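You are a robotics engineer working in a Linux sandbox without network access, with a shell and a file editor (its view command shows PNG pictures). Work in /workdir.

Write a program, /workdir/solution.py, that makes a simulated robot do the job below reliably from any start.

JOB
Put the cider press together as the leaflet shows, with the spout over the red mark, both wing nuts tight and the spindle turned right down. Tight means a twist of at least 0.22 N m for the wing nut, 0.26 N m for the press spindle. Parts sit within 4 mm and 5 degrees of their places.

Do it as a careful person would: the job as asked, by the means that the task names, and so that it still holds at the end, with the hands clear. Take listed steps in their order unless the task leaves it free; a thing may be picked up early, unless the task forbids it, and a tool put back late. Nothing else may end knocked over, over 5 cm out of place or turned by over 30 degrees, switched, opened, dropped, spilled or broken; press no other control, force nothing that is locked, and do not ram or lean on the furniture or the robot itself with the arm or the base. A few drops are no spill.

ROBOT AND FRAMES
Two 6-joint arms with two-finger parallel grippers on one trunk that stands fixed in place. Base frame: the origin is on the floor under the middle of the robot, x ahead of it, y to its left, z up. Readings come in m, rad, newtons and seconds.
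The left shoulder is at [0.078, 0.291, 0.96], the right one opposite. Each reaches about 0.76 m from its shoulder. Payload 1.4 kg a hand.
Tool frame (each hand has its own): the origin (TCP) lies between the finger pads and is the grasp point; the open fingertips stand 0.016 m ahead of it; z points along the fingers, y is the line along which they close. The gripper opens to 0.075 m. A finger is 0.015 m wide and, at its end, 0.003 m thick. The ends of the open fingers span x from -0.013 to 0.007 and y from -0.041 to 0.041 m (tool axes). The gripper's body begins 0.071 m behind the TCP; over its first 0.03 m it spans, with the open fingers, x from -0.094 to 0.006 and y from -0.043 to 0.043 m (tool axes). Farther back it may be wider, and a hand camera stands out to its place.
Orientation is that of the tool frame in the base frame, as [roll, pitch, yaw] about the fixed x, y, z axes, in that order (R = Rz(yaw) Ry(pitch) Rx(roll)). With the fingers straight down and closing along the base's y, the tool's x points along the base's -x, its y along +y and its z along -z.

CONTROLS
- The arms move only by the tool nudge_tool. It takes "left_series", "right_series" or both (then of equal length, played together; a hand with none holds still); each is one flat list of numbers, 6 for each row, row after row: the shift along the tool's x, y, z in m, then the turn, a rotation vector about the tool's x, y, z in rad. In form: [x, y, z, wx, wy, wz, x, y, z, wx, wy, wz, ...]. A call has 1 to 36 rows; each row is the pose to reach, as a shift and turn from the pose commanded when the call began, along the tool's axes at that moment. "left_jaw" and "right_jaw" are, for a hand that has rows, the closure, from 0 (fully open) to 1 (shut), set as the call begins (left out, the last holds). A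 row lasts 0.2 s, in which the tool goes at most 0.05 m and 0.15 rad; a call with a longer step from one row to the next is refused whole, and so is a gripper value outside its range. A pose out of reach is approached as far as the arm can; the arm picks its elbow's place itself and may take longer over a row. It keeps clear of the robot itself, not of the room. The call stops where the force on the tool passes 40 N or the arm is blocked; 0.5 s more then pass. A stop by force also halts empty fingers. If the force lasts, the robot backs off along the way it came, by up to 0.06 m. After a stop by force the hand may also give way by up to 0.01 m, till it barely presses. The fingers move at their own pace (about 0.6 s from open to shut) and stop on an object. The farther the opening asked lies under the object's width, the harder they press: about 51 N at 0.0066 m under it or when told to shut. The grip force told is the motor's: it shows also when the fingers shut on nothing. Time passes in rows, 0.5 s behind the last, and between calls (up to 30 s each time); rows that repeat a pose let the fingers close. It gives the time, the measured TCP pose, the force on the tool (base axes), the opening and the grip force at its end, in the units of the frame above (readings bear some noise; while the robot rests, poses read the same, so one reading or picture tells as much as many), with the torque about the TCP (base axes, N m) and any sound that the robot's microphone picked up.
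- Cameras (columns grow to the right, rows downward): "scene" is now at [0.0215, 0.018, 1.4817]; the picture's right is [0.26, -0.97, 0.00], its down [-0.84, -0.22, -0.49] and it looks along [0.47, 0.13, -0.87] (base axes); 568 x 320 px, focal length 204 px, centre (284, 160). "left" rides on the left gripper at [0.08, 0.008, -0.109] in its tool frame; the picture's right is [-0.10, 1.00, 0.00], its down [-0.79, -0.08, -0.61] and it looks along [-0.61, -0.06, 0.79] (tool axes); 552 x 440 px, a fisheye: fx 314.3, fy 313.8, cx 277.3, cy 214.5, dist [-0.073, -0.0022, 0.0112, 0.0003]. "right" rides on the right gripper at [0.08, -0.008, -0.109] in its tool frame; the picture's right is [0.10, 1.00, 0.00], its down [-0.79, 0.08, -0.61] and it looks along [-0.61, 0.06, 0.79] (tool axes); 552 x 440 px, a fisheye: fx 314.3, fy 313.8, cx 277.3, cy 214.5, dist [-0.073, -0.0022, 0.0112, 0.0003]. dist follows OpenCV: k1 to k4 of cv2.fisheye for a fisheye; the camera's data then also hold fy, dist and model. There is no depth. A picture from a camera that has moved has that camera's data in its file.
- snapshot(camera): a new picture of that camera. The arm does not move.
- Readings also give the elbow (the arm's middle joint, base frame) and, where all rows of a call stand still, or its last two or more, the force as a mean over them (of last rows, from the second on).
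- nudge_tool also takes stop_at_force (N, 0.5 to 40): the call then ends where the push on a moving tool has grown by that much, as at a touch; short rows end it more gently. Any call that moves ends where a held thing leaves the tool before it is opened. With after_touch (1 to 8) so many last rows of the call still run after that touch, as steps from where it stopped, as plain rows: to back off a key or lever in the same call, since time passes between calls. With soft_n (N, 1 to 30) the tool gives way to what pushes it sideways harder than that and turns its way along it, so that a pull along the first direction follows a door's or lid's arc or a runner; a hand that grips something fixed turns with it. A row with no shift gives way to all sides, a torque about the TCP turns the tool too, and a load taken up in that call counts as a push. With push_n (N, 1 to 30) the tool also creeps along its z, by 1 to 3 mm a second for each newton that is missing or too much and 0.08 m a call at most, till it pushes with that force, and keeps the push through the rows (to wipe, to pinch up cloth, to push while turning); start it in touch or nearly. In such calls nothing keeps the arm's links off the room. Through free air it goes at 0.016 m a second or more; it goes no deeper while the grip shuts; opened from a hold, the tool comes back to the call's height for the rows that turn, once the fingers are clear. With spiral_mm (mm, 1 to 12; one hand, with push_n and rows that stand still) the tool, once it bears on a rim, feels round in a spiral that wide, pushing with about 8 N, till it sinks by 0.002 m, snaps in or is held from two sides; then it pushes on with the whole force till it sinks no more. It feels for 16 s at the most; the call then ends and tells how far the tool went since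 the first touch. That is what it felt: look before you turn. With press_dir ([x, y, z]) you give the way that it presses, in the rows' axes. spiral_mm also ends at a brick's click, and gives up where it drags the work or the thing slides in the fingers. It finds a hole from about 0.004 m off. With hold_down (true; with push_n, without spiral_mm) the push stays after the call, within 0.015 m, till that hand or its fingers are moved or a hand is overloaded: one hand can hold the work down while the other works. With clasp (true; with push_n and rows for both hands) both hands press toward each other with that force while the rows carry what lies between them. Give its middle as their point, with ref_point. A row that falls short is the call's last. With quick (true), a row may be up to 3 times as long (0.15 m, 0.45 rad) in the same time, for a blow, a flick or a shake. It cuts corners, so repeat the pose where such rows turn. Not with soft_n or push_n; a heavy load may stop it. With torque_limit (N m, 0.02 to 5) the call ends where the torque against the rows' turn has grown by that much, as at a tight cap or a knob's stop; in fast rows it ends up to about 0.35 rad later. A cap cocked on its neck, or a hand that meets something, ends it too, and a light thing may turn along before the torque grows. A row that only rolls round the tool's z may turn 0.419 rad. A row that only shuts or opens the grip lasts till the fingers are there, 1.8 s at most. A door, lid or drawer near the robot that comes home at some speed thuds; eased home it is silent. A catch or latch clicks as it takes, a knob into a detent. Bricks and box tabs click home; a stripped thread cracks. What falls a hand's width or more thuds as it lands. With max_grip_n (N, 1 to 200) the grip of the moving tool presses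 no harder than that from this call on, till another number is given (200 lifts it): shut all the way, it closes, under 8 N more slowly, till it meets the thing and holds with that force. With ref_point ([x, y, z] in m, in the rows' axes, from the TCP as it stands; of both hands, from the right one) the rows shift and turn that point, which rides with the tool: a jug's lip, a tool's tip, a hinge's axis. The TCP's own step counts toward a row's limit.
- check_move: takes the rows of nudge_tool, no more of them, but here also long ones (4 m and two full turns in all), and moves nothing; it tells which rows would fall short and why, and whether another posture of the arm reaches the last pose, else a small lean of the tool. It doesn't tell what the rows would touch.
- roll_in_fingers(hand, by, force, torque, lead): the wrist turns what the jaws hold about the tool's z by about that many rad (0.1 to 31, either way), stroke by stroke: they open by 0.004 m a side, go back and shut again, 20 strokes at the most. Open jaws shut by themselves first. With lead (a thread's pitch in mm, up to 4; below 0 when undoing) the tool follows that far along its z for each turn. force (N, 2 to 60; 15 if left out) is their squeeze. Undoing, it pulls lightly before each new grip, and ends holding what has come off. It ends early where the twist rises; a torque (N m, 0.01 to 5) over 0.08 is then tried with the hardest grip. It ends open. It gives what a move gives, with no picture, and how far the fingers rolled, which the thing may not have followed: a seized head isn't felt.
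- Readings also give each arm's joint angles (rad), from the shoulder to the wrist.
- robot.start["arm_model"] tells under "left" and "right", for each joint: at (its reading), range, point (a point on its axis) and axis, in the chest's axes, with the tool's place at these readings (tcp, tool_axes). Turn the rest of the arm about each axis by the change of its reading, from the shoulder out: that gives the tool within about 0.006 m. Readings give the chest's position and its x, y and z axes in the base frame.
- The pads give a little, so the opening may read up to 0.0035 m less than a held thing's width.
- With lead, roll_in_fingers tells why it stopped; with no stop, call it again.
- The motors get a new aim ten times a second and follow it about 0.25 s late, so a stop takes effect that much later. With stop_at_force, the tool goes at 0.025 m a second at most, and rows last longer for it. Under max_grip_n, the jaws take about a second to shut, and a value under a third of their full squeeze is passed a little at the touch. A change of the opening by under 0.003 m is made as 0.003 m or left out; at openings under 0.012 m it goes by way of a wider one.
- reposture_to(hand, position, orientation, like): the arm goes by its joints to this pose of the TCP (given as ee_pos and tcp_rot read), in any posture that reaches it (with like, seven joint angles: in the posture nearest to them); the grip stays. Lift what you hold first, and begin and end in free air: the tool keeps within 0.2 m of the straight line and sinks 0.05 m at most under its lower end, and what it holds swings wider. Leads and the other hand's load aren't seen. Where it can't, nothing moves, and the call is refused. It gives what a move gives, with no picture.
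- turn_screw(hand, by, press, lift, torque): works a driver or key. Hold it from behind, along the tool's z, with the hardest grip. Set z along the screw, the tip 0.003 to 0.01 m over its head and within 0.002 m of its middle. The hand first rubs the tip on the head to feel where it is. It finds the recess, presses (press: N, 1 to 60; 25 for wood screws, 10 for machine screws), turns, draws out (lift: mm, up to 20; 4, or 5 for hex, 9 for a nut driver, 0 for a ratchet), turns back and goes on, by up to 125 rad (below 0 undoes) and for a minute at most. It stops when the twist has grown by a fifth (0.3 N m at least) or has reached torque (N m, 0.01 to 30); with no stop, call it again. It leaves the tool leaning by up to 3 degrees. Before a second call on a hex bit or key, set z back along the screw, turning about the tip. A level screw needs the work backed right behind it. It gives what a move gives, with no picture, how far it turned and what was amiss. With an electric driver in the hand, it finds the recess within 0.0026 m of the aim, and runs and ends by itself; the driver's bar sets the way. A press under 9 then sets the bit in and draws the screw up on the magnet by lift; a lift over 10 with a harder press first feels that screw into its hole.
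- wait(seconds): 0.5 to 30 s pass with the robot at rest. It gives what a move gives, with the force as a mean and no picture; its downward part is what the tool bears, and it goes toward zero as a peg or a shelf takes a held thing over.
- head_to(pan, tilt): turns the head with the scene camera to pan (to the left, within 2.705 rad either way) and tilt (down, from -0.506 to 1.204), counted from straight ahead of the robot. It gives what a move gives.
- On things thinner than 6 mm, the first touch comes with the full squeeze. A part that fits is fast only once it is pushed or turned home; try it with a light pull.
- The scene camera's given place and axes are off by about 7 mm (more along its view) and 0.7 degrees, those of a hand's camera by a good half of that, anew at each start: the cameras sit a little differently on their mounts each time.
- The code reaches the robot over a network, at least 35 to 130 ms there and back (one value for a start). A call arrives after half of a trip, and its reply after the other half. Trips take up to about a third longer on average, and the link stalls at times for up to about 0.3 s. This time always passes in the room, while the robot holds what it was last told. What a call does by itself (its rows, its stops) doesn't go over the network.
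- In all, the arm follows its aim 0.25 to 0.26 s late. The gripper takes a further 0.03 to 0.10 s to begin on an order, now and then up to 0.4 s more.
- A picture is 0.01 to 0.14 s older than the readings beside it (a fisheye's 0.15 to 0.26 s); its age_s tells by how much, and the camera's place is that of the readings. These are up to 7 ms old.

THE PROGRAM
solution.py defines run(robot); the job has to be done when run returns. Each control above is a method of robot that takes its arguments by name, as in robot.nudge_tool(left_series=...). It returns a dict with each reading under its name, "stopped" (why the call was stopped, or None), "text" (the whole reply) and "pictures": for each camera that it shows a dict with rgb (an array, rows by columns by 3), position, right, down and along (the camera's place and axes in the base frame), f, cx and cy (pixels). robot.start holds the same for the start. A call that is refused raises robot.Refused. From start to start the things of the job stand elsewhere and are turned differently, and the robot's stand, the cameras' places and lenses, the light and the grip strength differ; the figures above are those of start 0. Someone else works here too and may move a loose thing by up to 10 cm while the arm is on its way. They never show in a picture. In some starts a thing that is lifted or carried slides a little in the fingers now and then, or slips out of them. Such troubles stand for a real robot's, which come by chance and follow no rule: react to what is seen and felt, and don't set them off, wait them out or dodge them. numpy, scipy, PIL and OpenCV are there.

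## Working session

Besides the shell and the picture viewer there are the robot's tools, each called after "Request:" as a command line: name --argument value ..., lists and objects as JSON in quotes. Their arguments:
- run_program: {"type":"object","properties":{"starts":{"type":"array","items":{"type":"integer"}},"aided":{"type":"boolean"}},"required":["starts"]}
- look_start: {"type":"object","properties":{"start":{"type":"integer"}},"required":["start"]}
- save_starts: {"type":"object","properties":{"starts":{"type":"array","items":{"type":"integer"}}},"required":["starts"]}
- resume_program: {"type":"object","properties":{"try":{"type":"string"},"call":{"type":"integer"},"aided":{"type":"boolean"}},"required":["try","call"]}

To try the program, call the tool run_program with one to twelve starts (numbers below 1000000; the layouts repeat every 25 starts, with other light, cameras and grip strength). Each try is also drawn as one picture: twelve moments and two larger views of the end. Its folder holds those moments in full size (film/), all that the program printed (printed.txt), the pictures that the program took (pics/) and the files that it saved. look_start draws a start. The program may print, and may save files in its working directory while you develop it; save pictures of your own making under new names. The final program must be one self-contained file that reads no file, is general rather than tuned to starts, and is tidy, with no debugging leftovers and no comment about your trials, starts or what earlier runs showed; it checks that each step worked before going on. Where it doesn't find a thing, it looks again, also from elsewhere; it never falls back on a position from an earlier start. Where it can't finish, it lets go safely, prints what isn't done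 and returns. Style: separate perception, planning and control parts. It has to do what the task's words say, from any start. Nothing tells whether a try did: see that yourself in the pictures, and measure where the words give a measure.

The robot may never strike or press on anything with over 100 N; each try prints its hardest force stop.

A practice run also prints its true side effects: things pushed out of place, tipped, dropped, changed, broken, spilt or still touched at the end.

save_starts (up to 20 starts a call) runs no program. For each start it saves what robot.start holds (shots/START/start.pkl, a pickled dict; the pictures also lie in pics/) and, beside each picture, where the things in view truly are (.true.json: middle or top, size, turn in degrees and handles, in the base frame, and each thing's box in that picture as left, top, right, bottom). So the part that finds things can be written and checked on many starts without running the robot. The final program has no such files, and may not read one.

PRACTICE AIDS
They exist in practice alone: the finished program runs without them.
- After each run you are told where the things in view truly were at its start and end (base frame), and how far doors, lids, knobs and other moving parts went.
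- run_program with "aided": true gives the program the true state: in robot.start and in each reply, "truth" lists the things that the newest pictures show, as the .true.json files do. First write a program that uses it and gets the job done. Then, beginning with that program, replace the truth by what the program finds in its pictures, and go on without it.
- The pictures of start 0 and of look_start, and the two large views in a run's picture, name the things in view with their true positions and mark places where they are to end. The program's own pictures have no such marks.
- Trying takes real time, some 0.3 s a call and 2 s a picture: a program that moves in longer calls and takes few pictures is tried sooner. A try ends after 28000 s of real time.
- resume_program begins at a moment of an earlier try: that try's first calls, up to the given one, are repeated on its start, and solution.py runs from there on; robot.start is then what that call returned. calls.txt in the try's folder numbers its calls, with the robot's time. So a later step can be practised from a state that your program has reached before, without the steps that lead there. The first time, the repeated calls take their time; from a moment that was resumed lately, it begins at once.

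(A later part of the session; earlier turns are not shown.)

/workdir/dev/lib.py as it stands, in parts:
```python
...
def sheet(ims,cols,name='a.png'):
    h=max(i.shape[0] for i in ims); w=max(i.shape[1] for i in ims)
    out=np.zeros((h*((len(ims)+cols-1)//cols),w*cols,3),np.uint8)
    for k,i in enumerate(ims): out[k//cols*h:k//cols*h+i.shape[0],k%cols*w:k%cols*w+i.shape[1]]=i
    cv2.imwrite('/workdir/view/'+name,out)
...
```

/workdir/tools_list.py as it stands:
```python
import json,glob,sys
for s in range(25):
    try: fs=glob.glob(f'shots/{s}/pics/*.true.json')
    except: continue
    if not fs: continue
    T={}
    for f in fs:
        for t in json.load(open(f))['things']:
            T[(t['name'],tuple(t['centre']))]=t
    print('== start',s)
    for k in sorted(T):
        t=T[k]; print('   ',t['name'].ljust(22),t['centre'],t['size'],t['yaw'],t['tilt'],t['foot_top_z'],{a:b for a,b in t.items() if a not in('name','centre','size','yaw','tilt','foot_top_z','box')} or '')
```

```bash
cd /workdir && cat src/10_models.py && cat src/20_perception.py
```

```text
# ======================================================================== models
# Each part has its origin in the middle of its underside, with z up.

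BASE_TOP, ROD_X, SHOULDER, ROD_TOP = 0.025, 0.102, 0.182, 0.208
PAN_FLOOR, PAN_RIM, PAN_TOP = 0.004, 0.0763, 0.024
BASKET_RIM, PULP, BASKET_TOP = 0.051, 0.070, 0.090
RIB_Y, BOARD_TOP = 0.020, 0.032
RECESS, BLOCK_TOP, PAD_TOP, BEAM_TOP = 0.018, 0.022, 0.022, 0.018
HUB_FOOT, BAR_Z, SPINDLE_TOP = 0.056, 0.069, 0.082


def frame_shape():
    """The rods stand on the x axis; the red mark is at the -y edge."""
    S = Shape(0.004)
    S.box(0.25, 0.1756, 0, BASE_TOP)
    S.spacing = 0.002
    for s in (-1, 1):
        at = shift(s * ROD_X)
        S.prism([(0.0122 * np.cos(a), 0.0122 * np.sin(a)) for a in np.arange(6) * np.pi / 3], BASE_TOP, 0.030, at)
        S.cylinder(0.0068, 0.030, SHOULDER, at, ends=(False, True))
        S.cylinder(0.004, SHOULDER, ROD_TOP - 0.0014, at, ends=(False, True))
        for t in (-1, 1):
            S.cylinder(0.0042, BASE_TOP, BASE_TOP + 0.0045, shift(s * 0.0592, t * 0.0592), ends=(False, True))
        S.line((s * 0.016, -0.0878, BASE_TOP), (s * 0.016, -0.0726, BASE_TOP), EZ)
    S.line((-0.016, -0.0726, BASE_TOP), (0.016, -0.0726, BASE_TOP), EZ)
    return S


def pan_shape():
    """The spout points along -y."""
    S = Shape(0.005)
    S.cylinder(0.0778, 0, PAN_TOP, bore=0.0747)
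    S.cylinder(0.0747, 0, PAN_FLOOR, ends=(False, False), outline=False)
    S.circle(0.0747, PAN_FLOOR, 0, -1)
    S.spacing = 0.0015
    for a in np.pi / 4 + np.arange(4) * np.pi / 2:
        S.box(0.0072, 0.008, PAN_FLOOR, 0.0112, turn(EZ, a) @ shift(0.0614))
    S.cylinder(0.0063, 0.078, 0.110, shift(z=0.0085) @ turn(EX, np.pi / 2), ends=(False, True))
    return S


def basket_shape():
    S = Shape(0.004)
    S.cylinder(0.0545, 0, BASKET_TOP - 0.0004, bore=0.0473)
    S.cylinder(0.0473, 0, PULP, ends=(False, False), outline=False)
    S.circle(0.0473, PULP, 0, -1)
    for z0, z1 in ((0.0127, 0.0217), (0.059, 0.068)):
        S.cylinder(0.0561, z0, z1, bore=0.0545)
    return S


def board_shape():
    """The origin is the middle of the whole round; the board lies on the +y side of it."""
    S = Shape(0.002)
    radius, gap, top = 0.0452, 0.0012, 0.0137
    a0 = np.arcsin(gap / radius)
    x = radius * np.cos(a0)
    S.prism([(radius * np.cos(a), radius * np.sin(a)) for a in np.linspace(a0, np.pi - a0, 13)], 0, top, edges=False)
    for z, s in ((0, -1), (top, 1)):
        S.circle(radius, z, s, 1, span=(a0, np.pi - a0))
        S.line((-x, gap, z), (x, gap, z), s * EZ, -EY)
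        S.line((s * x, gap, 0), (s * x, gap, top), s * EX, -EY)
    S.box(0.0557, 0.0116, top, BOARD_TOP - 0.0003, shift(0, RIB_Y))
    return S


def block_shape():
    S = Shape(0.002)
    S.box(0.0438, 0.0718, 0, BLOCK_TOP - 0.0003)
    S.circle(0.0163, BLOCK_TOP - 0.0003)
    return S


def pad_shape():
    S = Shape(0.0015)
    S.cylinder(0.0148, 0, 0.0197)
    S.circle(0.0129, PAD_TOP)
    return S


def beam_shape():
    S = Shape(0.004)
    S.box(0.24, 0.0317, 0, BEAM_TOP - 0.0003)
    S.spacing = 0.0015
    for x, radius in ((-ROD_X, 0.0045), (ROD_X, 0.0045), (0, 0.0117), (0, 0.0072)):
        S.circle(radius, BEAM_TOP - 0.0003, at=shift(x))
    return S


def nut_shape():
    """The wings lie along x."""
    S = Shape(0.001)
    S.cylinder(0.0089, 0, 0.0098)
    S.circle(0.0041, 0.0098)
    wing = [(0.0062, 0.002), (0.0089, 0.002), (0.0199, 0.0112), (0.0199, 0.0198), (0.012, 0.0198), (0.0062, 0.0098)]
    for s in (-1, 1):
        S.prism([(s * x, z) for x, z in wing], -0.0025, 0.0025, turn(EX, np.pi / 2))
    return S


def spindle_shape():
    """The origin is the tip; the bar lies along x."""
    S = Shape(0.0015)
    S.cylinder(0.006, 0, HUB_FOOT, ends=(True, False))
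    S.cylinder(0.013, HUB_FOOT, SPINDLE_TOP - 0.002)
    S.circle(0.011, SPINDLE_TOP)
    for s in (-1, 1):
        S.cylinder(0.0045, 0.013, 0.038, shift(z=BAR_Z) @ turn(EY, s * np.pi / 2), ends=(False, True))
    return S


def rest_shape():
    S = Shape(0.003)
    S.box(0.09, 0.06, 0, 0.0338)
    S.circle(0.0074, 0.0338)
    return S


def leaflet_shape():
    """The origin is the middle of the sheet's foot; the sheet leans back along +y."""
    S = Shape(0.008)
    corners = np.array([(-0.21, 0, 0.002), (0.21, 0, 0.002), (0.21, 0.134, 0.265), (-0.21, 0.134, 0.265)])
    for a, b in zip(corners, np.roll(corners, 1, 0)):
        S.line(a, b, unit(np.array([0, -0.265, 0.134])))
    S.hull(np.vstack([corners, [(-0.21, 0.193, 0), (0.21, 0.193, 0)]]), edges=False)
    return S


SHAPES = {kind: make().finish() for kind, make in dict(
    frame=frame_shape, pan=pan_shape, basket=basket_shape, board=board_shape, block=block_shape, pad=pad_shape,
    beam=beam_shape, nut=nut_shape, spindle=spindle_shape, rest=rest_shape, leaflet=leaflet_shape).items()}

OPEN = 0.075


def finger_outline(side, eye):
    """The open fingers as the hand's camera sees them."""
    S = Shape(0.0015)
    inner = [(-0.0314, 0, -0.018), (-0.0139, 0, 0.008), (-0.0052, 0, 0.016), (0.0053, 0, 0.016), (0.0053, 0.0027, 0.016)]
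    for finger, thickness in ((-1, (0.0066, 0.0128, 0.0215, 0.0252)), (1, (0.007, 0.0133, 0.022, 0.0268))):
        outer = [(0.0032, y, z) for y, z in zip(thickness, (0, -0.02, -0.04, -0.052))]
        points = (np.array(inner + outer) + OPEN / 2 * EY) * [1, finger if side == "right" else -finger, 1]
            S.line(a, b, unit(eye - a))
    return S.finish()


def gripper_shape(opening):
    S = Shape(0.01)
    waist = [(-0.02, 0, 0), (0.0055, 0, 0), (0.004, 0.007, 0), (-0.02, 0.005, 0)]
    tip = [(x, y, 0.016) for x in (-0.0052, 0.0053) for y in (0, 0.003)] + [(-0.0139, 0, 0.008)]
    root = [(-0.07, 0, -0.065), (0.006, 0, -0.065), (0.004, 0.023, -0.04), (0.004, 0.029, -0.065), (-0.07, 0.027, -0.065)]
    for s, points in itertools.product((-1, 1), (waist + tip, waist + root)):
        S.hull((np.array(points) + opening / 2 * EY) * [1, s, 1], edges=False)
    S.box(0.1, 0.13, -0.2, -0.055, shift(-0.044), edges=False)
    return S


def hand_balls(opening):
    """Balls (x, y, z, radius) that fill the hand, in the tool's axes."""
    finger = [(0.0138, 0.0022, (-0.004, 0.003)), (0.007, 0.003, (-0.011, -0.004, 0.003)),
              (-0.003, 0.004, (-0.018, -0.008, 0.002)), (-0.014, 0.006, (-0.024, -0.012, 0)),
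              (-0.028, 0.009, (-0.032, -0.017, -0.003)), (-0.044, 0.012, (-0.04, -0.023, -0.006)),
              (-0.061, 0.014, (-0.056, -0.032, -0.008))]
    balls = [(x, s * (opening / 2 + r), z, r) for z, r, xs in finger for x in xs for s in (-1, 1)]
    balls += [(x, y, -0.085, 0.021) for x in (-0.076, -0.044, -0.012) for y in (-0.03, 0, 0.03)]
    balls += [(-0.044, 0, -0.12, 0.036), (-0.044, 0, -0.166, 0.042), (0.09, 0, -0.12, 0.027)]
    return np.array(balls + [(x, 0, -0.135, 0.014) for x in (0.005, 0.03, 0.055)])


class Kinematics:
    """One arm: the ideal chain of its readings, and the true one, whose faults are learnt from pictures."""

    LOW = np.array([-2.583, -1.536, 0.035, -1.536, 0.035, -2.059])
    HIGH = np.array([3.019, 2.059, 3.054, 1.536, 3.107, 2.059])
    MASSES = ((1, 1.47, (0, 0, 0.13)), (2, 0.98, (-0.05, 0, 0.12)), (3, 0.47, (0, 0, 0.055)),
              (4, 0.4, (0, 0, 0)), (5, 0.6, (0.01, 0, 0.07)))
    # joint offsets, joint sag per N m, place of the base, place of the tool, and the slack in the joints
    FAULT_SPREAD = np.r_[0.015, 0.02, 0.025, 0.035, 0.035, 0.045, 0, 0.002, 0.003, 0.01, 0.015, 0.01,
                         [0.004] * 3, 0.012, 0.02, 0.005, [0.0012] * 3, [0.005] * 3,
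                         0.001, 0.0008, 0.001, 0.002, 0.002, 0.003]
    SLACK = slice(24, 30)

    def __init__(self, side):
        self.sign = 1 if side == "left" else -1
        self.base = np.array([0.06, 0.3 * self.sign, 0.96])
        self.axes = np.array([-self.sign * EZ, EY, EY, EY, -self.sign * EX, -self.sign * EZ])
        self.faults = np.zeros(len(self.FAULT_SPREAD))

    def chain(self, q):
        """The six links' frames and the tool's."""
        angles = np.asarray(q) - [0, 0, 0, 0, np.pi / 2, 0]
        steps = (self.base, (0.02, 0, 0), (0, 0, 0.264), (-0.06, 0, 0.245), (0, 0, 0.0739), (0, 0, 0))
        frames = [np.eye(4)]
        for i, step in enumerate(steps):
            frames.append(frames[-1] @ pose(rotation(angles[..., i, None] * self.axes[i]), step))
        return frames[1:] + [frames[-1] @ shift(0.044, 0, 0.1663)]

    def gravity(self, q):
        frames = self.chain(q)
        weights = [(k, -9.81 * mass * EZ, (frames[k] @ np.r_[centre, 1])[..., :3]) for k, mass, centre in self.MASSES]
        return np.stack([(frames[j][..., :3, :3] @ self.axes[j] * sum(
            np.cross(centre - frames[j][..., :3, 3], force) for k, force, centre in weights if k >= j)).sum(-1)
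            for j in range(6)], -1)

    def true_chain(self, q, faults=None):
        f = self.faults if faults is None else faults
        stand = pose(p=self.base) @ from_twist(f[..., 12:18]) @ pose(p=-self.base)
        frames = self.chain(q + f[..., :6] + f[..., 6:12] * self.gravity(q) + f[..., self.SLACK])
        return [stand @ F for F in frames[:-1]] + [stand @ frames[-1] @ from_twist(f[..., 18:24])]

    def ideal_joints(self, T):
        """Joint angles for ideal tool poses, and how far they are from the limits (negative: out of reach)."""
        x, z = T[..., :3, 0], T[..., :3, 2]
        wrist = T[..., :3, 3] - 0.044 * x - 0.1663 * z - self.base
        bearing = np.arctan2(wrist[..., 1], wrist[..., 0])
        out = np.stack([np.cos(bearing), np.sin(bearing), 0 * bearing], -1)
        pitch = wrap(np.arctan2((z * out).sum(-1), z[..., 2]) - 2.6) + 2.6
        ahead = out * np.cos(pitch)[..., None] - EZ * np.sin(pitch)[..., None]
        u = norm(wrist[..., :2]) - 0.02 - 0.0739 * np.sin(pitch)
        w = wrist[..., 2] - 0.0739 * np.cos(pitch)
        upper, fore = 0.264, np.hypot(0.245, 0.06)
        stretch = (u * u + w * w - upper ** 2 - fore ** 2) / (2 * upper * fore)
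        bend = np.arccos(np.clip(stretch, -1, 1))
        shoulder = np.arctan2(u, w) - np.arctan2(fore * np.sin(bend), upper + fore * np.cos(bend))
        elbow = bend + np.arctan2(0.06, 0.245)
        q = np.stack([-self.sign * bearing, shoulder, elbow, pitch - shoulder - elbow,
                      np.arccos(np.clip(-self.sign * (z * np.cross(EZ, out)).sum(-1), -1, 1)),
                      -self.sign * np.arctan2((np.cross(ahead, x) * z).sum(-1), (ahead * x).sum(-1))], -1)
        return q, np.minimum(np.minimum(q - self.LOW, self.HIGH - q).min(-1), 3 * (0.99 - stretch))

    def joints(self, T, rounds=3):
        """Joint readings at which the tool truly has these poses, and their distance from the limits."""
        aim = T
        for _ in range(rounds):
            q, _ = self.ideal_joints(aim)
            aim = T @ inv(self.true_chain(q)[-1]) @ self.chain(q)[-1]
        return self.ideal_joints(aim)


# ======================================================================== perception

class Picture:
    """A camera's picture, with the strength of its edges in each direction."""

    def __init__(self, data):
        self.rgb = np.ascontiguousarray(data["rgb"])
        self.focal = np.array([data["f"], data.get("fy", data["f"])], float)
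        self.centre = np.array([data["cx"], data["cy"]], float)
        self.dist = np.asarray(data["dist"], float) if data.get("model") == "fisheye" else None
        axes = np.array([data["right"], data["down"], data["along"]], float).T
        self.given = pose(Rotation.from_matrix(axes).as_matrix(), data["position"])
        image = cv2.GaussianBlur(self.rgb.astype(np.float32), (0, 0), 0.6)
        level = cv2.GaussianBlur(image.mean(2), (0, 0), 6) + 25
        gx, gy = (cv2.Scharr(image, cv2.CV_32F, *d) / (32 * level[..., None]) for d in ((1, 0), (0, 1)))
        self.sharp = np.dstack([(gx * gx).mean(2), (gx * gy).mean(2), (gy * gy).mean(2)])
        self.soft = 2 * cv2.GaussianBlur(self.sharp, (0, 0), 1.5)
        self.usable = np.zeros(level.shape, bool)
        self.usable[3:-3, 3:-3] = True
        if self.dist is not None:
            v, u = np.indices(level.shape)
            self.usable &= np.hypot(u - self.centre[0], v - self.centre[1]) < 0.93 * self.focal[0]

    def project(self, X):
        """Pixels of points given in the camera's axes."""
        if self.dist is None:
            return X[..., :2] / np.maximum(X[..., 2:], 1e-3) * self.focal + self.centre
        r = np.hypot(X[..., 0], X[..., 1]) + 1e-9
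        angle = np.minimum(np.arctan2(r, X[..., 2]), 1.6)
        a2, k = angle * angle, self.dist
        scale = angle * (1 + a2 * (k[0] + a2 * (k[1] + a2 * (k[2] + a2 * k[3])))) / r
        return X[..., :2] * scale[..., None] * self.focal + self.centre

    def rays(self, pixels):
        xy = (np.asarray(pixels, float) - self.centre) / self.focal
        if self.dist is not None:
            xy = cv2.fisheye.undistortPoints(xy.reshape(-1, 1, 2), np.eye(3), self.dist).reshape(xy.shape)
        return unit(np.concatenate([xy, np.ones_like(xy[..., :1])], -1))

    def leave_out(self, shape, eye_pose, grow):
        """Bars the pixels that a shape covers; eye_pose is the camera's pose in the shape's axes."""
        height, width = self.usable.shape
        v, u = np.mgrid[0:height:2, 0:width:2] + 0.5
        far = apply(eye_pose, self.rays(np.stack([u, v], -1).reshape(-1, 2)))
        covered = shape.hides(eye_pose[:3, 3], far, grow).reshape(u.shape)
        self.usable &= ~covered.repeat(2, 0).repeat(2, 1)[:height, :width]

    def shows(self, pixels):
        u, v = np.rint(pixels[..., 0]).astype(int), np.rint(pixels[..., 1]).astype(int)
        return self.usable[np.clip(v, 0, self.usable.shape[0] - 1), np.clip(u, 0, self.usable.shape[1] - 1)]

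    def strength(self, pixels, normal, soft=False):
        """Contrast across the given directions, less that along them."""
        J = cv2.remap(self.soft if soft else self.sharp, pixels.astype(np.float32), None, cv2.INTER_LINEAR)
        nx, ny = normal[..., 0].astype(np.float32), normal[..., 1].astype(np.float32)
        across = np.maximum(J[..., 0] * nx * nx + 2 * J[..., 1] * nx * ny + J[..., 2] * ny * ny, 0)
        return np.maximum(np.sqrt(across) - 0.7 * np.sqrt(np.maximum(J[..., 0] + J[..., 2] - across, 0)), 0)

    def normals(self, X, tangent):
        pixels = self.project(X)
        along = unit(self.project(X + 1e-4 * tangent) - pixels)
        return pixels, np.stack([-along[..., 1], along[..., 0]], -1)


class Outline:
    """The edges of a shape that a picture should show when the shape has about the pose M in the camera's axes."""

    def __init__(self, picture, shape, M, others=()):
        self.picture, self.shape = picture, shape
        eye = inv(M)[:3, 3]
        X, tangent = shape.edges(eye)
        seen = picture.shows(picture.project(apply(M, X)))
        X, tangent = X[seen], tangent[seen]
        seen = ~shape.hides(eye, X)
        for other, N in others:
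            a, b = apply(M, shape.middle), apply(N, other.middle)
            if norm(unit(a) - unit(b)) < 1.2 * (shape.radius / norm(a) + other.radius / norm(b)):
                seen &= ~other.hides(inv(N)[:3, 3], apply(inv(N) @ M, X), -0.0002)
        self.X, self.tangent = X[seen], tangent[seen]

    def __len__(self):
        return len(self.X)

    def match(self, M, reach):
        """For each sample: its pixel and normal, the offset of the likeliest edge within reach, and its weight."""
        pixels, normal = self.picture.normals(apply(M, self.X), self.tangent @ M[:3, :3].T)
        steps = np.arange(-reach - 0.5, reach + 0.51, 0.5)
        profile = self.picture.strength(pixels[:, None] + steps[:, None] * normal[:, None], normal[:, None])
        inner = profile[:, 1:-1]
        clear = ((inner > profile[:, :-2]) & (inner >= profile[:, 2:])) * inner ** 2 / (inner ** 2 + 0.02 ** 2)
        k = (clear * inner ** 0.25 * np.exp(-0.5 * (steps[1:-1] / (0.6 * reach)) ** 2)).argmax(1)
        i = np.arange(len(k))
        a, b, c = profile[i, k], profile[i, k + 1], profile[i, k + 2]
        offset = steps[k + 1] + 0.25 * (a - c) / np.minimum(a - 2 * b + c, -1e-9)
        return pixels, normal, np.where(clear[i, k] > 0, offset, 0), clear[i, k]

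    def support(self, M):
        """The share of the outline that lies on edges of the picture."""
        if len(self) < 8:
            return 0.0
        _, _, offset, weight = self.match(M, 1.5)
        return float((weight * np.exp(-0.5 * (offset / 0.7) ** 2)).mean())

    def normal_equations(self, M, reach):
        """Information matrix and vector for a twist of the shape in its own axes."""
        pixels, normal, offset, weight = self.match(M, reach)
        nudged = self.picture.project(apply(M, self.X[None] + 1e-5 * np.eye(3)[:, None]))
        slope = ((nudged - pixels) * normal).sum(-1).T / 1e-5
        J = np.hstack([slope, np.cross(self.X, slope)])
        weight = weight / (1 + (offset / (0.4 * reach)) ** 2) ** 2 / 1.2 ** 2
        H, g = J.T @ (J * weight[:, None]), J.T @ (weight * offset)
        view = apply(M, self.shape.middle) @ M[:3, :3]
        bias = np.diag([(0.0006 * norm(view)) ** 2] * 3 + [(0.0008 * norm(view) / self.shape.radius) ** 2] * 3)
        bias[:3, :3] += np.outer(view, view) * (0.0008 * norm(view) / self.shape.radius) ** 2
        about = adjoint(pose(p=self.shape.middle))
        damping = np.linalg.inv(np.eye(6) + H @ about @ bias @ about.T)
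        return damping @ H, damping @ g

    def refine(self, M, covariance, reaches=(4, 3, 2, 1.5)):
        """The pose near M that fits the picture best, moving only as the covariance allows."""
        root, moved = matrix_root(covariance), np.zeros(6)
        for reach in reaches if len(self) >= 8 else ():
            H, g = self.normal_equations(M @ from_twist(root @ moved), reach)
            moved += np.linalg.solve(np.eye(6) + root.T @ H @ root, root.T @ g - moved)
        return M @ from_twist(root @ moved)


def search_twists(picture, X, tangent, M, covariance, keep=4, draws=3000):
    """Tries random twists of edge samples that have the pose M; returns the few that meet the most edges."""
    thin = max(1, len(X) // 120)
    X, tangent = X[::thin], tangent[::thin]
    _, normal = picture.normals(apply(M, X), tangent @ M[:3, :3].T)
    rng, root = np.random.default_rng(0), matrix_root(covariance)

    def score(draws, soft):
        pixels = picture.project(apply(M @ from_twist(draws @ root.T), X))
        strength = picture.strength(pixels, normal[None], soft) * picture.shows(pixels)
        return (strength / (strength + 0.03)).mean(1) - 0.003 * (draws ** 2).sum(1)

    tried = 1.2 * rng.standard_normal((draws, 6)) * np.minimum(np.arange(draws) / 100, 1)[:, None]
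    best = tried[np.argsort(-score(tried, True))[:3 * keep]]
    for scale, soft in ((0.25, True), (0.1, False)):
        near = best[:, None] + scale * rng.standard_normal((80, 6)) * (np.arange(80) > 0)[:, None]
        scores = score(near.reshape(-1, 6), soft).reshape(len(best), -1)
        best = near[np.arange(len(best)), scores.argmax(1)][np.argsort(-scores.max(1))]
    return best[:keep] @ root.T


def pixel_spread(picture, X, M, covariance):
    """How far, in pixels, the points may lie from where they are expected."""
    X = X[::max(1, len(X) // 20)]
    moved = picture.project(apply(M @ from_twist(matrix_root(covariance).T), X)) - picture.project(apply(M, X))
    return float(np.sqrt((moved ** 2).sum((0, 2)).mean()))


def find_mount(side, nominal, pictures):
    """Where the hand's camera truly sits on the gripper, from pictures of the open fingers."""
    M = inv(nominal)
    shape = finger_outline(side, nominal[:3, 3])
    outlines = [Outline(picture, shape, M) for picture in pictures]
    view = nominal[:3, 2]
    loose = np.diag([0.003 ** 2] * 3 + [0.0] * 3)
    loose[:3, :3] += 0.005 ** 2 * np.outer(view, view)
    fits = []
    for outline in outlines:
        for twist in search_twists(outline.picture, outline.X, outline.tangent, M, loose, keep=3):
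            fits.append(outline.refine(M @ from_twist(twist), loose))
    M = max(fits, key=lambda fit: sum(outline.support(fit) for outline in outlines))
    for reach in (2, 1.5, 1.5):
        H, g = map(sum, zip(*(outline.normal_equations(M, reach) for outline in outlines)))
        M = M @ pose(p=np.linalg.solve(H[:3, :3] + np.eye(3), g[:3]))
    return inv(M)


class Body:
    """A thing on the table or in a hand. While a hand holds it, its pose is given in that tool's axes."""

    def __init__(self, kind, block):
        self.kind, self.shape, self.block = kind, SHAPES[kind], block
        self.pose, self.hand = None, None
        self.support = None         # how well the last picture bore the pose out; None if it didn't show the thing
        self.fitted = False         # whether it is part of the press by now


def resting(lateral, yaw, height=0.0001, tilt=0.001):
    """The spread of the pose of a thing that stands on something."""
    return np.array([lateral, lateral, height, tilt, tilt, yaw])


class World:
    """One Kalman filter over the faults of the arms and of the head camera, and the poses of all things."""

    KINDS = ("frame", "leaflet", "pan", "basket", "beam", "rest", "board", "board", "block", "spindle", "pad", "nut", "nut")
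    AGREES = 0.33

    def __init__(self):
        self.arms = {side: Kinematics(side) for side in ("left", "right")}
        self.mounts, self.joints, self.openings = {}, {}, {}
        self.head_fault = np.eye(4)
        n = len(Kinematics.FAULT_SPREAD)
        self.blocks = {"left": slice(0, n), "right": slice(n, 2 * n), "scene": slice(2 * n, 2 * n + 6)}
        self.bodies = [Body(kind, slice(2 * n + 6 * i, 2 * n + 6 * i + 6)) for i, kind in enumerate(self.KINDS, 1)]
        self.covariance = np.diag(np.r_[Kinematics.FAULT_SPREAD, Kinematics.FAULT_SPREAD, 0.005, 0.005, 0.01,
                                        [0.01] * 3, np.zeros(6 * len(self.bodies))] ** 2)

    def all(self, kind):
        return [body for body in self.bodies if body.kind == kind]

    def __getitem__(self, kind):
        return self.all(kind)[0]

    def known(self):
        return [body for body in self.bodies if body.pose is not None]

    def tool(self, side):
        return self.arms[side].true_chain(self.joints[side])[-1]

    def place_of(self, body):
        return self.tool(body.hand) @ body.pose if body.hand else body.pose

    def put(self, body, T, spread, hand=None):
        """Forgets what was known of the body's pose, and starts again from this one."""
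        body.pose, body.hand = T, hand
        self.covariance[body.block] = self.covariance[:, body.block] = 0
        self.loosen(body, spread)

    def loosen(self, body, spread, about=(0, 0, 0)):
        A = adjoint(pose(p=about))
        self.covariance[body.block, body.block] += A @ np.diag(np.square(spread)) @ A.T

    def arm_moved(self, side, q, opening):
        """Takes new readings. Joints that have turned may have taken up their slack the other way."""
        if side in self.joints:
            kept = np.exp(-np.abs(q - self.joints[side]) / 0.15)
            slack = np.arange(len(self.covariance))[self.blocks[side]][Kinematics.SLACK]
            self.arms[side].faults[Kinematics.SLACK] *= kept
            self.covariance[slack] *= kept[:, None]
            self.covariance[:, slack] *= kept
            self.covariance[slack, slack] += (1 - kept ** 2) * Kinematics.FAULT_SPREAD[Kinematics.SLACK] ** 2
        self.joints[side], self.openings[side] = q, opening

    def camera(self, name, picture):
        """The camera's pose, and how its twist depends on the filter's state."""
        slope = np.zeros((6, len(self.covariance)))
        if name == "scene":
            slope[:, self.blocks[name]] = np.eye(6)
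            return picture.given @ self.head_fault, slope
        arm = self.arms[name]
        trials = arm.faults + 1e-6 * np.eye(len(arm.faults) + 1, len(arm.faults), -1)
        poses = arm.true_chain(self.joints[name], trials)[-1] @ self.mounts[name]
        slope[:, self.blocks[name]] = to_twist(inv(poses[0]) @ poses[1:]).T / 1e-6
        return poses[0], slope

    def expected(self, name, picture):
        """For each known body: its pose in the camera's axes, and how its twist depends on the filter's state."""
        C, camera_slope = self.camera(name, picture)
        result = {}
        for body in self.known():
            M = inv(self.mounts[name]) @ body.pose if body.hand == name else inv(C) @ self.place_of(body)
            slope = -adjoint(inv(M)) @ camera_slope * (body.hand != name)
            slope[:, body.block] += np.eye(6)
            result[body] = M, slope
        return result

    def _correct(self, step):
        for side, arm in self.arms.items():
            arm.faults = arm.faults + step[self.blocks[side]]
        self.head_fault = self.head_fault @ from_twist(step[self.blocks["scene"]])
        for body in self.known():
            body.pose = body.pose @ from_twist(step[body.block])

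    def _outline(self, picture, body, M, expected):
        others = [(other.shape, N) for other, (N, _) in expected.items() if other is not body]
        return Outline(picture, body.shape, M, others)

    def _best_fit(self, picture, body, expected):
        """The body's best pose in the picture within what the filter allows, with its outline and support."""
        M, slope = expected[body]
        covariance = slope @ self.covariance @ slope.T
        outline = self._outline(picture, body, M, expected)
        if len(outline) < 20:
            return M, outline, None
        spread = pixel_spread(picture, outline.X, M, covariance)
        twists = [np.zeros(6)]
        if spread > 1.2:
            draws = int(np.clip(150 * spread ** 2, 500, 12000))
            twists += list(search_twists(picture, outline.X, outline.tangent, M, covariance, draws=draws))
        fits = [outline.refine(M @ from_twist(twist), covariance, (3, 2, 1.5)) for twist in twists]
        M = max(fits, key=outline.support)
        if spread > 3:
            outline = self._outline(picture, body, M, expected)
        M = outline.refine(M, covariance, (2, 1.5, 1.5))
        return M, outline, outline.support(M)

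    def observe(self, name, picture, only=None):
        """Fits the known things to a picture one by one, best known and largest first, and learns from each fit."""
        expected = self.expected(name, picture)

        def rank(body):
            M, slope = expected[body]
            own = np.sqrt(np.trace(self.covariance[body.block, body.block][:3, :3]))
            return (own + 0.003) * norm(apply(M, body.shape.middle)) / body.shape.radius

        for body in sorted(expected, key=rank):
            body.support = None
            M, slope = expected[body]
            distance = norm(apply(M, body.shape.middle))
            if (only and body not in only) or body.hand not in (None, name) or body.shape.radius < 0.03 * distance:
                continue
            fit, outline, body.support = self._best_fit(picture, body, expected)
            if body.support is None or body.support < self.AGREES:
                continue
            H, g = outline.normal_equations(fit, 1.5)
            spread = self.covariance @ slope.T
            gain = spread @ np.linalg.inv(np.eye(6) + H @ slope @ spread)
            self._correct(gain @ (g + H @ to_twist(inv(M) @ fit)))
            self.covariance -= gain @ H @ spread.T
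            self.covariance = (self.covariance + self.covariance.T) / 2
            expected = self.expected(name, picture)
        picture.pose = self.camera(name, picture)[0]
```

```bash
cd /workdir && cat dev/lib.py dev/truth.py dev/t1.py dev/ex_base.py dev/ex3.py && python3 tools_list.py | head -60
```

```text
"""dev helpers: loads the production sources into this namespace"""
import glob,pickle,json,time,sys,os
for _f in sorted(glob.glob('/workdir/src/[0-9]*.py')): exec(compile(open(_f).read(),_f,'exec'))
exec(open('/workdir/dev/truth.py').read())
np.set_printoptions(precision=3,suppress=True,linewidth=170)
def overlay(pic,items,scale=2,crop=None):
    im=np.clip(255*(pic.rgb[:,:,::-1]/255.)**0.75,0,255).astype(np.uint8)
    im=cv2.resize(im,None,fx=scale,fy=scale,interpolation=cv2.INTER_CUBIC)
    for i,(shape,M) in enumerate(items):
        o=Outline(pic,shape,M,items[:i]+items[i+1:])
        if not len(o): continue
        px,n,off,w=o.match(M,1.5)
        for p,ww in zip((px+0.5)*scale-0.5,w):
            u,v=int(round(p[0])),int(round(p[1]))
            im[max(v-1,0):v+1,max(u-1,0):u+1]=(0,255,0) if ww>0.3 else (255,0,255)
    if crop is not None: im=im[int(crop[1]*scale):int(crop[3]*scale),int(crop[0]*scale):int(crop[2]*scale)]
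    return im
def sheet(ims,cols,name='a.png'):
    h=max(i.shape[0] for i in ims); w=max(i.shape[1] for i in ims)
    out=np.zeros((h*((len(ims)+cols-1)//cols),w*cols,3),np.uint8)
    for k,i in enumerate(ims): out[k//cols*h:k//cols*h+i.shape[0],k%cols*w:k%cols*w+i.shape[1]]=i
    cv2.imwrite('/workdir/view/'+name,out)
def read_tool(d,side): return pose(Rotation.from_euler('xyz',d[side+'_tcp_rot']).as_matrix(),d[side+'_ee_pos'])
def start_data(s): return pickle.load(open(f'/workdir/shots/{s%25}/start.pkl','rb'))
def start_truth(s):
    T={}
    for f in glob.glob(f'/workdir/shots/{s%25}/pics/*.true.json'):
        for t in json.load(open(f))['things']: T[t['name'],tuple(t['centre'])]=t
    return list(T.values())
NAMES={'press frame':'frame','juice pan':'pan','basket of apple pulp':'basket','half-round board':'board','press block':'block','thrust pad':'pad','cross beam':'beam','wing nut':'nut','press spindle':'spindle','spindle rest':'rest','leaflet':'leaflet'}
def true_pose(t):
    n=NAMES[t['name']]; T=upright(*t['centre'],np.radians(t['yaw']))@shift(z=-t['size'][2]/2)
    if n=='pan': T=T@shift(0,0.016)
    if n=='board': T=T@shift(0,-0.023)
    if n=='leaflet': T=T@shift(0,-0.0965)
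    return n,T
exec(open('/workdir/dev/lib.py').read())
L=pickle.load(open('/workdir/runs/006_start1/log.pkl','rb'))
things,mounts,Cs,sd,dims,lens=pickle.load(open('/workdir/dev/b2.pkl','rb'))
W=World(); st=start_data(1); rng=np.random.default_rng(0)
for n,T in things:
    b=[b for b in W.all(n) if b.pose is None][0]; W.put(b,T@upright(*rng.normal(0,0.003,2),0,rng.normal(0,0.03)),resting(0.004,0.04))
for s in ('left','right'):
    W.arm_moved(s,W.arms[s].ideal_joints(read_tool(st,s))[0],0.075)
    p=Picture(st['pictures'][s]); t=time.time()
    W.mounts[s]=find_mount(s,inv(read_tool(st,s))@p.given,[p]+[Picture(d['pictures'][c]) for _,c,d in L if c==s][3:5]); print(to_twist(inv(mounts[s])@W.mounts[s])*1000,time.time()-t)
order=list(range(3,16))+[0,1,2]+[19,22]+list(range(23,37))+[20,21,16,17,18]
for i in order:
    tag,c,d=L[i]; t=time.time()
    W.arm_moved(c,W.arms[c].ideal_joints(read_tool(d['read'],c))[0],0.075)
    p=Picture(d['pictures'][c]); p.leave_out(gripper_shape(0.075),W.mounts[c],0.0015)
    before=W.tool(c); W.observe(c,p)
    e=to_twist(inv(before)@W.tool(c))
    print(i,c[0],'upd',np.round(e[:3]*1000,1),np.round(e[3:]/DEG,2),' '.join(f'{b.kind[:3]}{b.support:.2f}' for b in W.known() if b.support is not None),round(time.time()-t,2))
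F=W['frame'].pose
for n,T in things: print(n,min((np.round(to_twist(inv(inv(things[0][1])@T)@inv(F)@b.pose)*1000,1) for b in W.all(n)),key=lambda v:norm(v[:3])))
import pickle
class Arm:
    def __init__(s,robot,side):
        s.r=robot; s.side=side; s.last=robot.start; s.cmd=s.meas(); s.kin=Kin(robot.start,side)
    def meas(s,d=None):
        d=d or s.last
        return pose(Rot.from_euler('xyz',d[s.side+'_tcp_rot']).as_matrix(),d[s.side+'_ee_pos'])
    def rows(s,T,step=0.04,rstep=0.12):
        D=inv(s.cmd)@T; w=logr(D[:3,:3])
        n=max(1,int(np.ceil(max(np.linalg.norm(D[:3,3])/step,np.linalg.norm(w)/rstep))))
        return [np.r_[D[:3,3],w]*(k/n) for k in range(1,n+1)]
    def go(s,T,hold=1,step=0.04,rstep=0.12,**kw):
        rows=s.rows(T,step,rstep); rows+=rows[-1:]*hold
        if 'jaw' in kw: kw[s.side+'_jaw']=kw.pop('jaw')
        d=s.r.nudge_tool(**{s.side+'_series':[float(x) for r in rows for x in r]},**kw)
        s.last=d; s.cmd=T.copy()
        E=s.meas()
        print(s.side,'go',np.round(T[:3,3],3),'err mm',np.round(1000*(E[:3,3]-T[:3,3]),1),'deg',np.round(np.degrees(logr(E[:3,:3]@T[:3,:3].T)),2),'stop',d['stopped'],'F',d[s.side+'_force'],'pics',list(d.get('pictures',{})))
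        return d
LOG=[]
def snap(robot,cam,tag=''):
    d=robot.snapshot(camera=cam)
    LOG.append((tag,cam,d))
    return d
def dump():
    pickle.dump(LOG,open('log.pkl','wb'))
def leaned(side,p,roll=0,extra=0.0,margin=0.08,sidelean=0):
    """pose at p with the least outward lean (+extra); roll about the tool's z relative to the arm's plane"""
    I=IK(side); p=np.array(p,float); a=np.arctan2(*(p-I.base)[1::-1])
    for l in np.radians(np.arange(0,90,1.)):
        T=pose(Rz(a)@Rx(sidelean)@Ry(-l-extra)@Rz(roll)@DOWN,p)
        if I.ik(T)[1]>margin: return T
    raise RuntimeError('unreachable %s'%p)
def jgo(A,T,hold=2,dq=0.09):
    """joint-space straight move"""
    I=IK(A.side); q0=I.ik(A.cmd)[0]; q1,m=I.ik(T); assert m>0.01,m
    n=max(1,int(np.ceil(np.abs(q1-q0).max()/dq)))
    while True:
        P=[A.kin.fk(q0+(q1-q0)*k/n) for k in range(1,n)]+[T]
        Q=[A.cmd]+P
        if all(np.linalg.norm(a[:3,3]-b[:3,3])<0.045 and np.linalg.norm(logr(a[:3,:3].T@b[:3,:3]))<0.14 for a,b in zip(Q,P)): break
        n+=1
    P+=[T]*hold
    while P:
        c,P=P[:20],P[20:]
        rows=[np.r_[(inv(A.cmd)@X)[:3,3],logr((inv(A.cmd)@X)[:3,:3])] for X in c]
        d=A.r.nudge_tool(**{A.side+'_series':[float(x) for r in rows for x in r]})
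        A.last=d; A.cmd=c[-1].copy()
    E=A.meas()
    print(A.side,'jgo',np.round(T[:3,3],3),'err mm',np.round(1000*(E[:3,3]-T[:3,3]),1),'deg',np.round(np.degrees(logr(E[:3,:3]@T[:3,:3].T)),2),'stop',d['stopped'],'F',d[A.side+'_force'],[l for l in d['text'].split('\n') if ':' not in l[:40]])
    return d
def run(robot):
    R=Arm(robot,'right'); L=Arm(robot,'left')
    def mv(A,p,roll=0,extra=0,sl=0): jgo(A,leaned(A.side,p,roll,extra,sidelean=sl))
    def look(A,p,roll=0,extra=0,tag='',sl=0):
        mv(A,p,roll,extra,sl)
        d=snap(robot,A.side,tag); d['read']=A.last
    mv(R,[0.5,-0.1,0.9])
    look(R,[0.625,-0.005,0.80],0,0,'spindle')
    look(R,[0.62,-0.02,0.80],0.9,0,'spindle')
    look(R,[0.62,-0.02,0.80],-0.9,0,'spindle')
    mv(R,[0.5,-0.05,0.9])
    look(R,[0.42,0.04,0.92],0,0.5,'rod')
    look(R,[0.41,0.09,0.975],0,0.2,'rod')
    look(R,[0.42,0.13,0.99],0,0.,'rod')
    rng=np.random.default_rng(1)
    for k in range(10):
        look(R,[rng.uniform(0.3,0.5),rng.uniform(-0.05,0.2),rng.uniform(1.0,1.06)],rng.uniform(-1.3,1.3),rng.uniform(0,0.2),'cal',rng.uniform(-0.3,0.3))
    mv(R,[0.3,-0.3,0.99])
    mv(L,[0.5,0.45,0.98])
    look(L,[0.6,0.345,0.90],0,0,'basket')
    look(L,[0.60,0.36,0.87],0.8,0,'basket')
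    look(L,[0.56,0.41,0.87],-0.8,0.3,'basket')
    mv(L,[0.5,0.4,1.0])
    look(L,[0.42,0.233,1.0],0,0,'frame')
    look(L,[0.39,0.233,0.86],0,0,'frame')
    look(L,[0.36,0.233,0.81],0,0.3,'frame')
    mv(L,[0.36,0.233,1.0])
    look(L,[0.40,0.335,0.975],0,0.1,'rod')
    mv(L,[0.45,0.3,1.02])
    for k in range(14):
        look(L,[rng.uniform(0.33,0.55),rng.uniform(0.1,0.4),rng.uniform(1.0,1.06)],rng.uniform(-1.5,1.5),rng.uniform(0,0.2),'cal',rng.uniform(-0.3,0.3))
    dump()
== start 0
    basket of apple pulp   [0.606, 0.355, 0.785] [0.112, 0.112, 0.09] 15.0 0 [0.74, 0.83] 
    cross beam             [0.308, -0.029, 0.749] [0.24, 0.032, 0.018] -9.0 0 [0.74, 0.758] 
    half-round board       [0.253, -0.183, 0.756] [0.091, 0.045, 0.032] 44.0 0 [0.74, 0.772] 
    half-round board       [0.461, -0.299, 0.756] [0.091, 0.045, 0.032] 180.0 0 [0.74, 0.772] 
    juice pan              [0.302, 0.341, 0.752] [0.156, 0.188, 0.024] -8.0 0 [0.74, 0.764] 
    press block            [0.474, -0.029, 0.751] [0.044, 0.072, 0.022] -5.0 0 [0.74, 0.762] 
    press frame            [0.294, 0.11, 0.844] [0.25, 0.176, 0.208] 180.0 0 [0.74, 0.948] 
    press spindle          [0.541, 0.179, 0.787] [0.076, 0.026, 0.082] -96.0 0 [0.746, 0.828] 
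    spindle rest           [0.541, 0.179, 0.757] [0.09, 0.06, 0.034] -96.0 0 [0.74, 0.774] 
    thrust pad             [0.49, -0.231, 0.751] [0.03, 0.03, 0.022] -33.0 0 [0.74, 0.762] 
    wing nut               [0.341, -0.313, 0.75] [0.04, 0.018, 0.02] -33.0 0 [0.74, 0.76] 
    wing nut               [0.382, -0.246, 0.75] [0.04, 0.018, 0.02] 178.0 0 [0.74, 0.76] 
== start 1
    basket of apple pulp   [0.593, 0.341, 0.785] [0.112, 0.112, 0.09] 11.0 0 [0.74, 0.83] 
    cross beam             [0.44, 0.012, 0.749] [0.24, 0.032, 0.018] 3.0 0 [0.74, 0.758] 
    half-round board       [0.243, 0.014, 0.756] [0.091, 0.045, 0.032] -16.0 0 [0.74, 0.772] 
    half-round board       [0.28, -0.145, 0.756] [0.091, 0.045, 0.032] -128.0 0 [0.74, 0.772] 
    juice pan              [0.351, 0.551, 0.752] [0.156, 0.188, 0.024] 26.0 0 [0.74, 0.764] 
    press block            [0.43, -0.074, 0.751] [0.044, 0.072, 0.022] -56.0 0 [0.74, 0.762] 
    press frame            [0.4, 0.233, 0.844] [0.25, 0.176, 0.208] -88.0 0 [0.74, 0.948] 
    press spindle          [0.639, -0.005, 0.752] [0.076, 0.026, 0.082] -119.0 87 [0.729, 0.774] 
    thrust pad             [0.459, -0.157, 0.751] [0.03, 0.03, 0.022] 153.0 0 [0.74, 0.762] 
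    wing nut               [0.283, -0.292, 0.75] [0.04, 0.018, 0.02] -16.0 0 [0.74, 0.76] 
    wing nut               [0.521, -0.135, 0.75] [0.04, 0.018, 0.02] -60.0 0 [0.74, 0.76] 
== start 2
    basket of apple pulp   [0.707, 0.341, 0.785] [0.112, 0.112, 0.09] 64.0 0 [0.74, 0.83] 
    cross beam             [0.52, -0.111, 0.749] [0.24, 0.032, 0.018] 8.0 0 [0.74, 0.758] 
    half-round board       [0.576, -0.415, 0.756] [0.091, 0.045, 0.032] -162.0 0 [0.74, 0.772] 
    half-round board       [0.637, -0.27, 0.756] [0.091, 0.045, 0.032] -81.0 0 [0.74, 0.772] 
    juice pan              [0.496, 0.402, 0.752] [0.156, 0.188, 0.024] 65.0 0 [0.74, 0.764] 
    press block            [0.345, -0.016, 0.751] [0.044, 0.072, 0.022] -20.0 0 [0.74, 0.762] 
    press frame            [0.491, 0.094, 0.844] [0.25, 0.176, 0.208] -89.0 0 [0.74, 0.948] 
    press spindle          [0.699, 0.064, 0.751] [0.076, 0.026, 0.082] 45.0 84 [0.733, 0.768] 
    thrust pad             [0.341, -0.187, 0.751] [0.03, 0.03, 0.022] -163.0 0 [0.74, 0.762] 
    wing nut               [0.345, -0.119, 0.75] [0.04, 0.018, 0.02] 148.0 0 [0.74, 0.76] 
    wing nut               [0.402, -0.205, 0.75] [0.04, 0.018, 0.02] 152.0 0 [0.74, 0.76] 
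== start 3
    basket of apple pulp   [0.61, 0.364, 0.785] [0.112, 0.112, 0.09] -138.0 0 [0.74, 0.83] 
    cross beam             [0.372, -0.002, 0.749] [0.24, 0.032, 0.018] -2.0 0 [0.74, 0.758] 
    half-round board       [0.376, -0.088, 0.756] [0.091, 0.045, 0.032] 162.0 0 [0.74, 0.772] 
    half-round board       [0.533, -0.127, 0.756] [0.091, 0.045, 0.032] -85.0 0 [0.74, 0.772] 
    juice pan              [0.444, 0.586, 0.752] [0.156, 0.188, 0.024] 155.0 0 [0.74, 0.764] 
    press block            [0.622, -0.12, 0.751] [0.044, 0.072, 0.022] -3.0 0 [0.74, 0.762] 
    press frame            [0.404, 0.216, 0.844] [0.25, 0.176, 0.208] 85.0 0 [0.74, 0.948] 
    press spindle          [0.626, 0.11, 0.751] [0.076, 0.026, 0.082] 176.0 84 [0.729, 0.773] 
    thrust pad             [0.296, -0.203, 0.751] [0.03, 0.03, 0.022] -98.0 0 [0.74, 0.762] 
    wing nut               [0.289, -0.071, 0.75] [0.04, 0.018, 0.02] -58.0 0 [0.74, 0.76] 
    wing nut               [0.384, -0.188, 0.75] [0.04, 0.018, 0.02] -177.0 0 [0.74, 0.76] 
== start 4
    basket of apple pulp   [0.688, 0.294, 0.785] [0.112, 0.112, 0.09] -148.0 0 [0.74, 0.83] 
    cross beam             [0.402, 0.056, 0.749] [0.24, 0.032, 0.018] 178.0 0 [0.74, 0.758] 
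    half-round board       [0.276, -0.068, 0.756] [0.091, 0.045, 0.032] -132.0 0 [0.74, 0.772] 
    half-round board       [0.388, -0.028, 0.756] [0.091, 0.045, 0.032] -91.0 0 [0.74, 0.772] 
    juice pan              [0.382, 0.564, 0.752] [0.156, 0.188, 0.024] 142.0 0 [0.74, 0.764] 
    press block            [0.562, -0.062, 0.751] [0.044, 0.072, 0.022] 94.0 0 [0.74, 0.762] 
    press frame            [0.407, 0.243, 0.844] [0.25, 0.176, 0.208] -93.0 0 [0.74, 0.948] 
    press spindle          [0.594, 0.15, 0.781] [0.076, 0.026, 0.082] 125.0 0 [0.74, 0.822] 
    thrust pad             [0.407, -0.24, 0.751] [0.03, 0.03, 0.022] -95.0 0 [0.74, 0.762] 
    wing nut               [0.449, -0.041, 0.75] [0.04, 0.018, 0.02] 64.0 0 [0.74, 0.76] Traceback (most recent call last):
  File "/workdir/tools_list.py", line 12, in <module>
    t=T[k]; print('   ',t['name'].ljust(22),t['centre'],t['size'],t['yaw'],t['tilt'],t['foot_top_z'],{a:b for a,b in t.items() if a not in('name','centre','size','yaw','tilt','foot_top_z','box')} or '')
            ~~~~~^^^^^^^^^^^^^^^^^^^^^^^^^^^^^^^^^^^^^^^^^^^^^^^^^^^^^^^^^^^^^^^^^^^^^^^^^^^^^^^^^^^^^^^^^^^^^^^^^^^^^^^^^^^^^^^^^^^^^^^^^^^^^^^^^^^^^^^^^^^^^^^^^^^^^^^^^^^^^^^^^^^^^^^^^^^^^^^^^^^^^^^^^
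BrokenPipeError: [Errno 32] Broken pipe
```

View /workdir/start0/pics/000_scene.png

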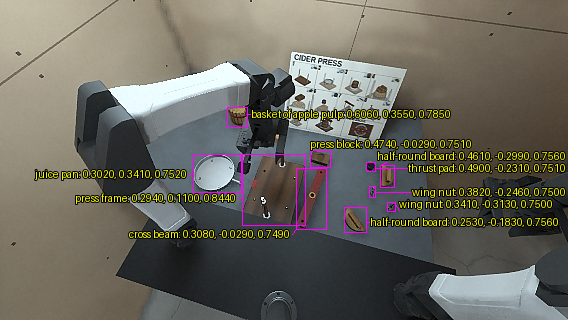

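```bash
cd /workdir && ls runs/004_start1 runs/004_start1/pics runs/006_start1 runs/006_start1/pics shots/1 shots/1/pics && cat shots/1/pics/000_scene.true.json | head -80
```

```text
runs/004_start1:
calls.txt
film
film.png
log.pkl
pics
printed.txt
solution.py

runs/004_start1/pics:
000_left.json
000_left.png
000_right.json
000_right.png
000_scene.json
000_scene.png
003_right.json
003_right.png
006_right.json
006_right.png
008_right.json
008_right.png
010_right.json
010_right.png
012_right.json
012_right.png
015_right.json
015_right.png
017_right.json
017_right.png

runs/006_start1:
calls.txt
film
film.png
log.pkl
pics
printed.txt
solution.py

runs/006_start1/pics:
000_left.json
000_left.png
000_right.json
000_right.png
000_scene.json
000_scene.png
004_right.json
004_right.png
006_right.json
006_right.png
010_right.json
010_right.png
014_right.json
014_right.png
016_right.json
016_right.png
018_right.json
018_right.png
021_right.json
021_right.png
025_right.json
025_right.png
027_right.json
027_right.png
030_right.json
030_right.png
032_right.json
032_right.png
035_right.json
035_right.png
039_right.json
039_right.png
041_right.json
041_right.png
044_right.json
044_right.png
046_right.json
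046_right.png
052_left.json
052_left.png
054_left.json
054_left.png
057_left.json
057_left.png
060_left.json
060_left.png
063_left.json
063_left.png
065_left.json
065_left.png
069_left.json
069_left.png
073_left.json
073_left.png
075_left.json
075_left.png
079_left.json
079_left.png
082_left.json
082_left.png
084_left.json
084_left.png
086_left.json
086_left.png
090_left.json
090_left.png
092_left.json
092_left.png
095_left.json
095_left.png
097_left.json
097_left.png
099_left.json
099_left.png
102_left.json
102_left.png
104_left.json
104_left.png
106_left.json
106_left.png

shots/1:
pics
start.pkl

shots/1/pics:
000_left.json
000_left.png
000_left.true.json
000_right.json
000_right.png
000_right.true.json
000_scene.json
000_scene.png
000_scene.true.json
{"time_s": 0.0, "things": [{"name": "press frame", "centre": [0.4, 0.233, 0.844], "size": [0.25, 0.176, 0.208], "yaw": -88.0, "tilt": 0, "foot_top_z": [0.74, 0.948], "box": [175, 124, 263, 180]}, {"name": "juice pan", "centre": [0.351, 0.551, 0.752], "size": [0.156, 0.188, 0.024], "yaw": 26.0, "tilt": 0, "foot_top_z": [0.74, 0.764], "box": [108, 147, 165, 189]}, {"name": "basket of apple pulp", "centre": [0.593, 0.341, 0.785], "size": [0.112, 0.112, 0.09], "yaw": 11.0, "tilt": 0, "foot_top_z": [0.74, 0.83], "box": [187, 91, 223, 127]}, {"name": "half-round board", "centre": [0.243, 0.014, 0.756], "size": [0.091, 0.045, 0.032], "yaw": -16.0, "tilt": 0, "foot_top_z": [0.74, 0.772], "box": [278, 190, 296, 217]}, {"name": "half-round board", "centre": [0.28, -0.145, 0.756], "size": [0.091, 0.045, 0.032], "yaw": -128.0, "tilt": 0, "foot_top_z": [0.74, 0.772], "box": [318, 184, 343, 206]}, {"name": "press block", "centre": [0.43, -0.074, 0.751], "size": [0.044, 0.072, 0.022], "yaw": -56.0, "tilt": 0, "foot_top_z": [0.74, 0.762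], "box": [301, 142, 322, 164]}, {"name": "thrust pad", "centre": [0.459, -0.157, 0.751], "size": [0.03, 0.03, 0.022], "yaw": 153.0, "tilt": 0, "foot_top_z": [0.74, 0.762], "box": [329, 142, 338, 152]}, {"name": "cross beam", "centre": [0.44, 0.012, 0.749], "size": [0.24, 0.032, 0.018], "yaw": 3.0, "tilt": 0, "foot_top_z": [0.74, 0.758], "box": [283, 122, 293, 181]}, {"name": "wing nut", "centre": [0.283, -0.292, 0.75], "size": [0.04, 0.018, 0.02], "yaw": -16.0, "tilt": 0, "foot_top_z": [0.74, 0.76], "box": [373, 187, 379, 199]}, {"name": "wing nut", "centre": [0.521, -0.135, 0.75], "size": [0.04, 0.018, 0.02], "yaw": -60.0, "tilt": 0, "foot_top_z": [0.74, 0.76], "box": [322, 129, 332, 136]}, {"name": "press spindle", "centre": [0.639, -0.005, 0.752], "size": [0.076, 0.026, 0.082], "yaw": -119.0, "tilt": 87, "foot_top_z": [0.729, 0.774], "box": [282, 101, 300, 119]}]}
```

```bash
cd /workdir && cat > dev/v1.py <<'EOF'
exec(open('/workdir/dev/lib.py').read())
ims=[cv2.imread(f'runs/004_start1/pics/{n}_right.png') for n in ('008','010','012','015')]
sheet([cv2.resize(i,None,fx=1.6,fy=1.6,interpolation=cv2.INTER_CUBIC) for i in ims],2,'a.png')
ims=[cv2.imread(f'runs/006_start1/pics/{n}_right.png') for n in ('004','006','010','016')]
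sheet([cv2.resize(i,None,fx=1.6,fy=1.6,interpolation=cv2.INTER_CUBIC) for i in ims],2,'b.png')
EOF
python3 dev/v1.py
```

```text
(no output)
```

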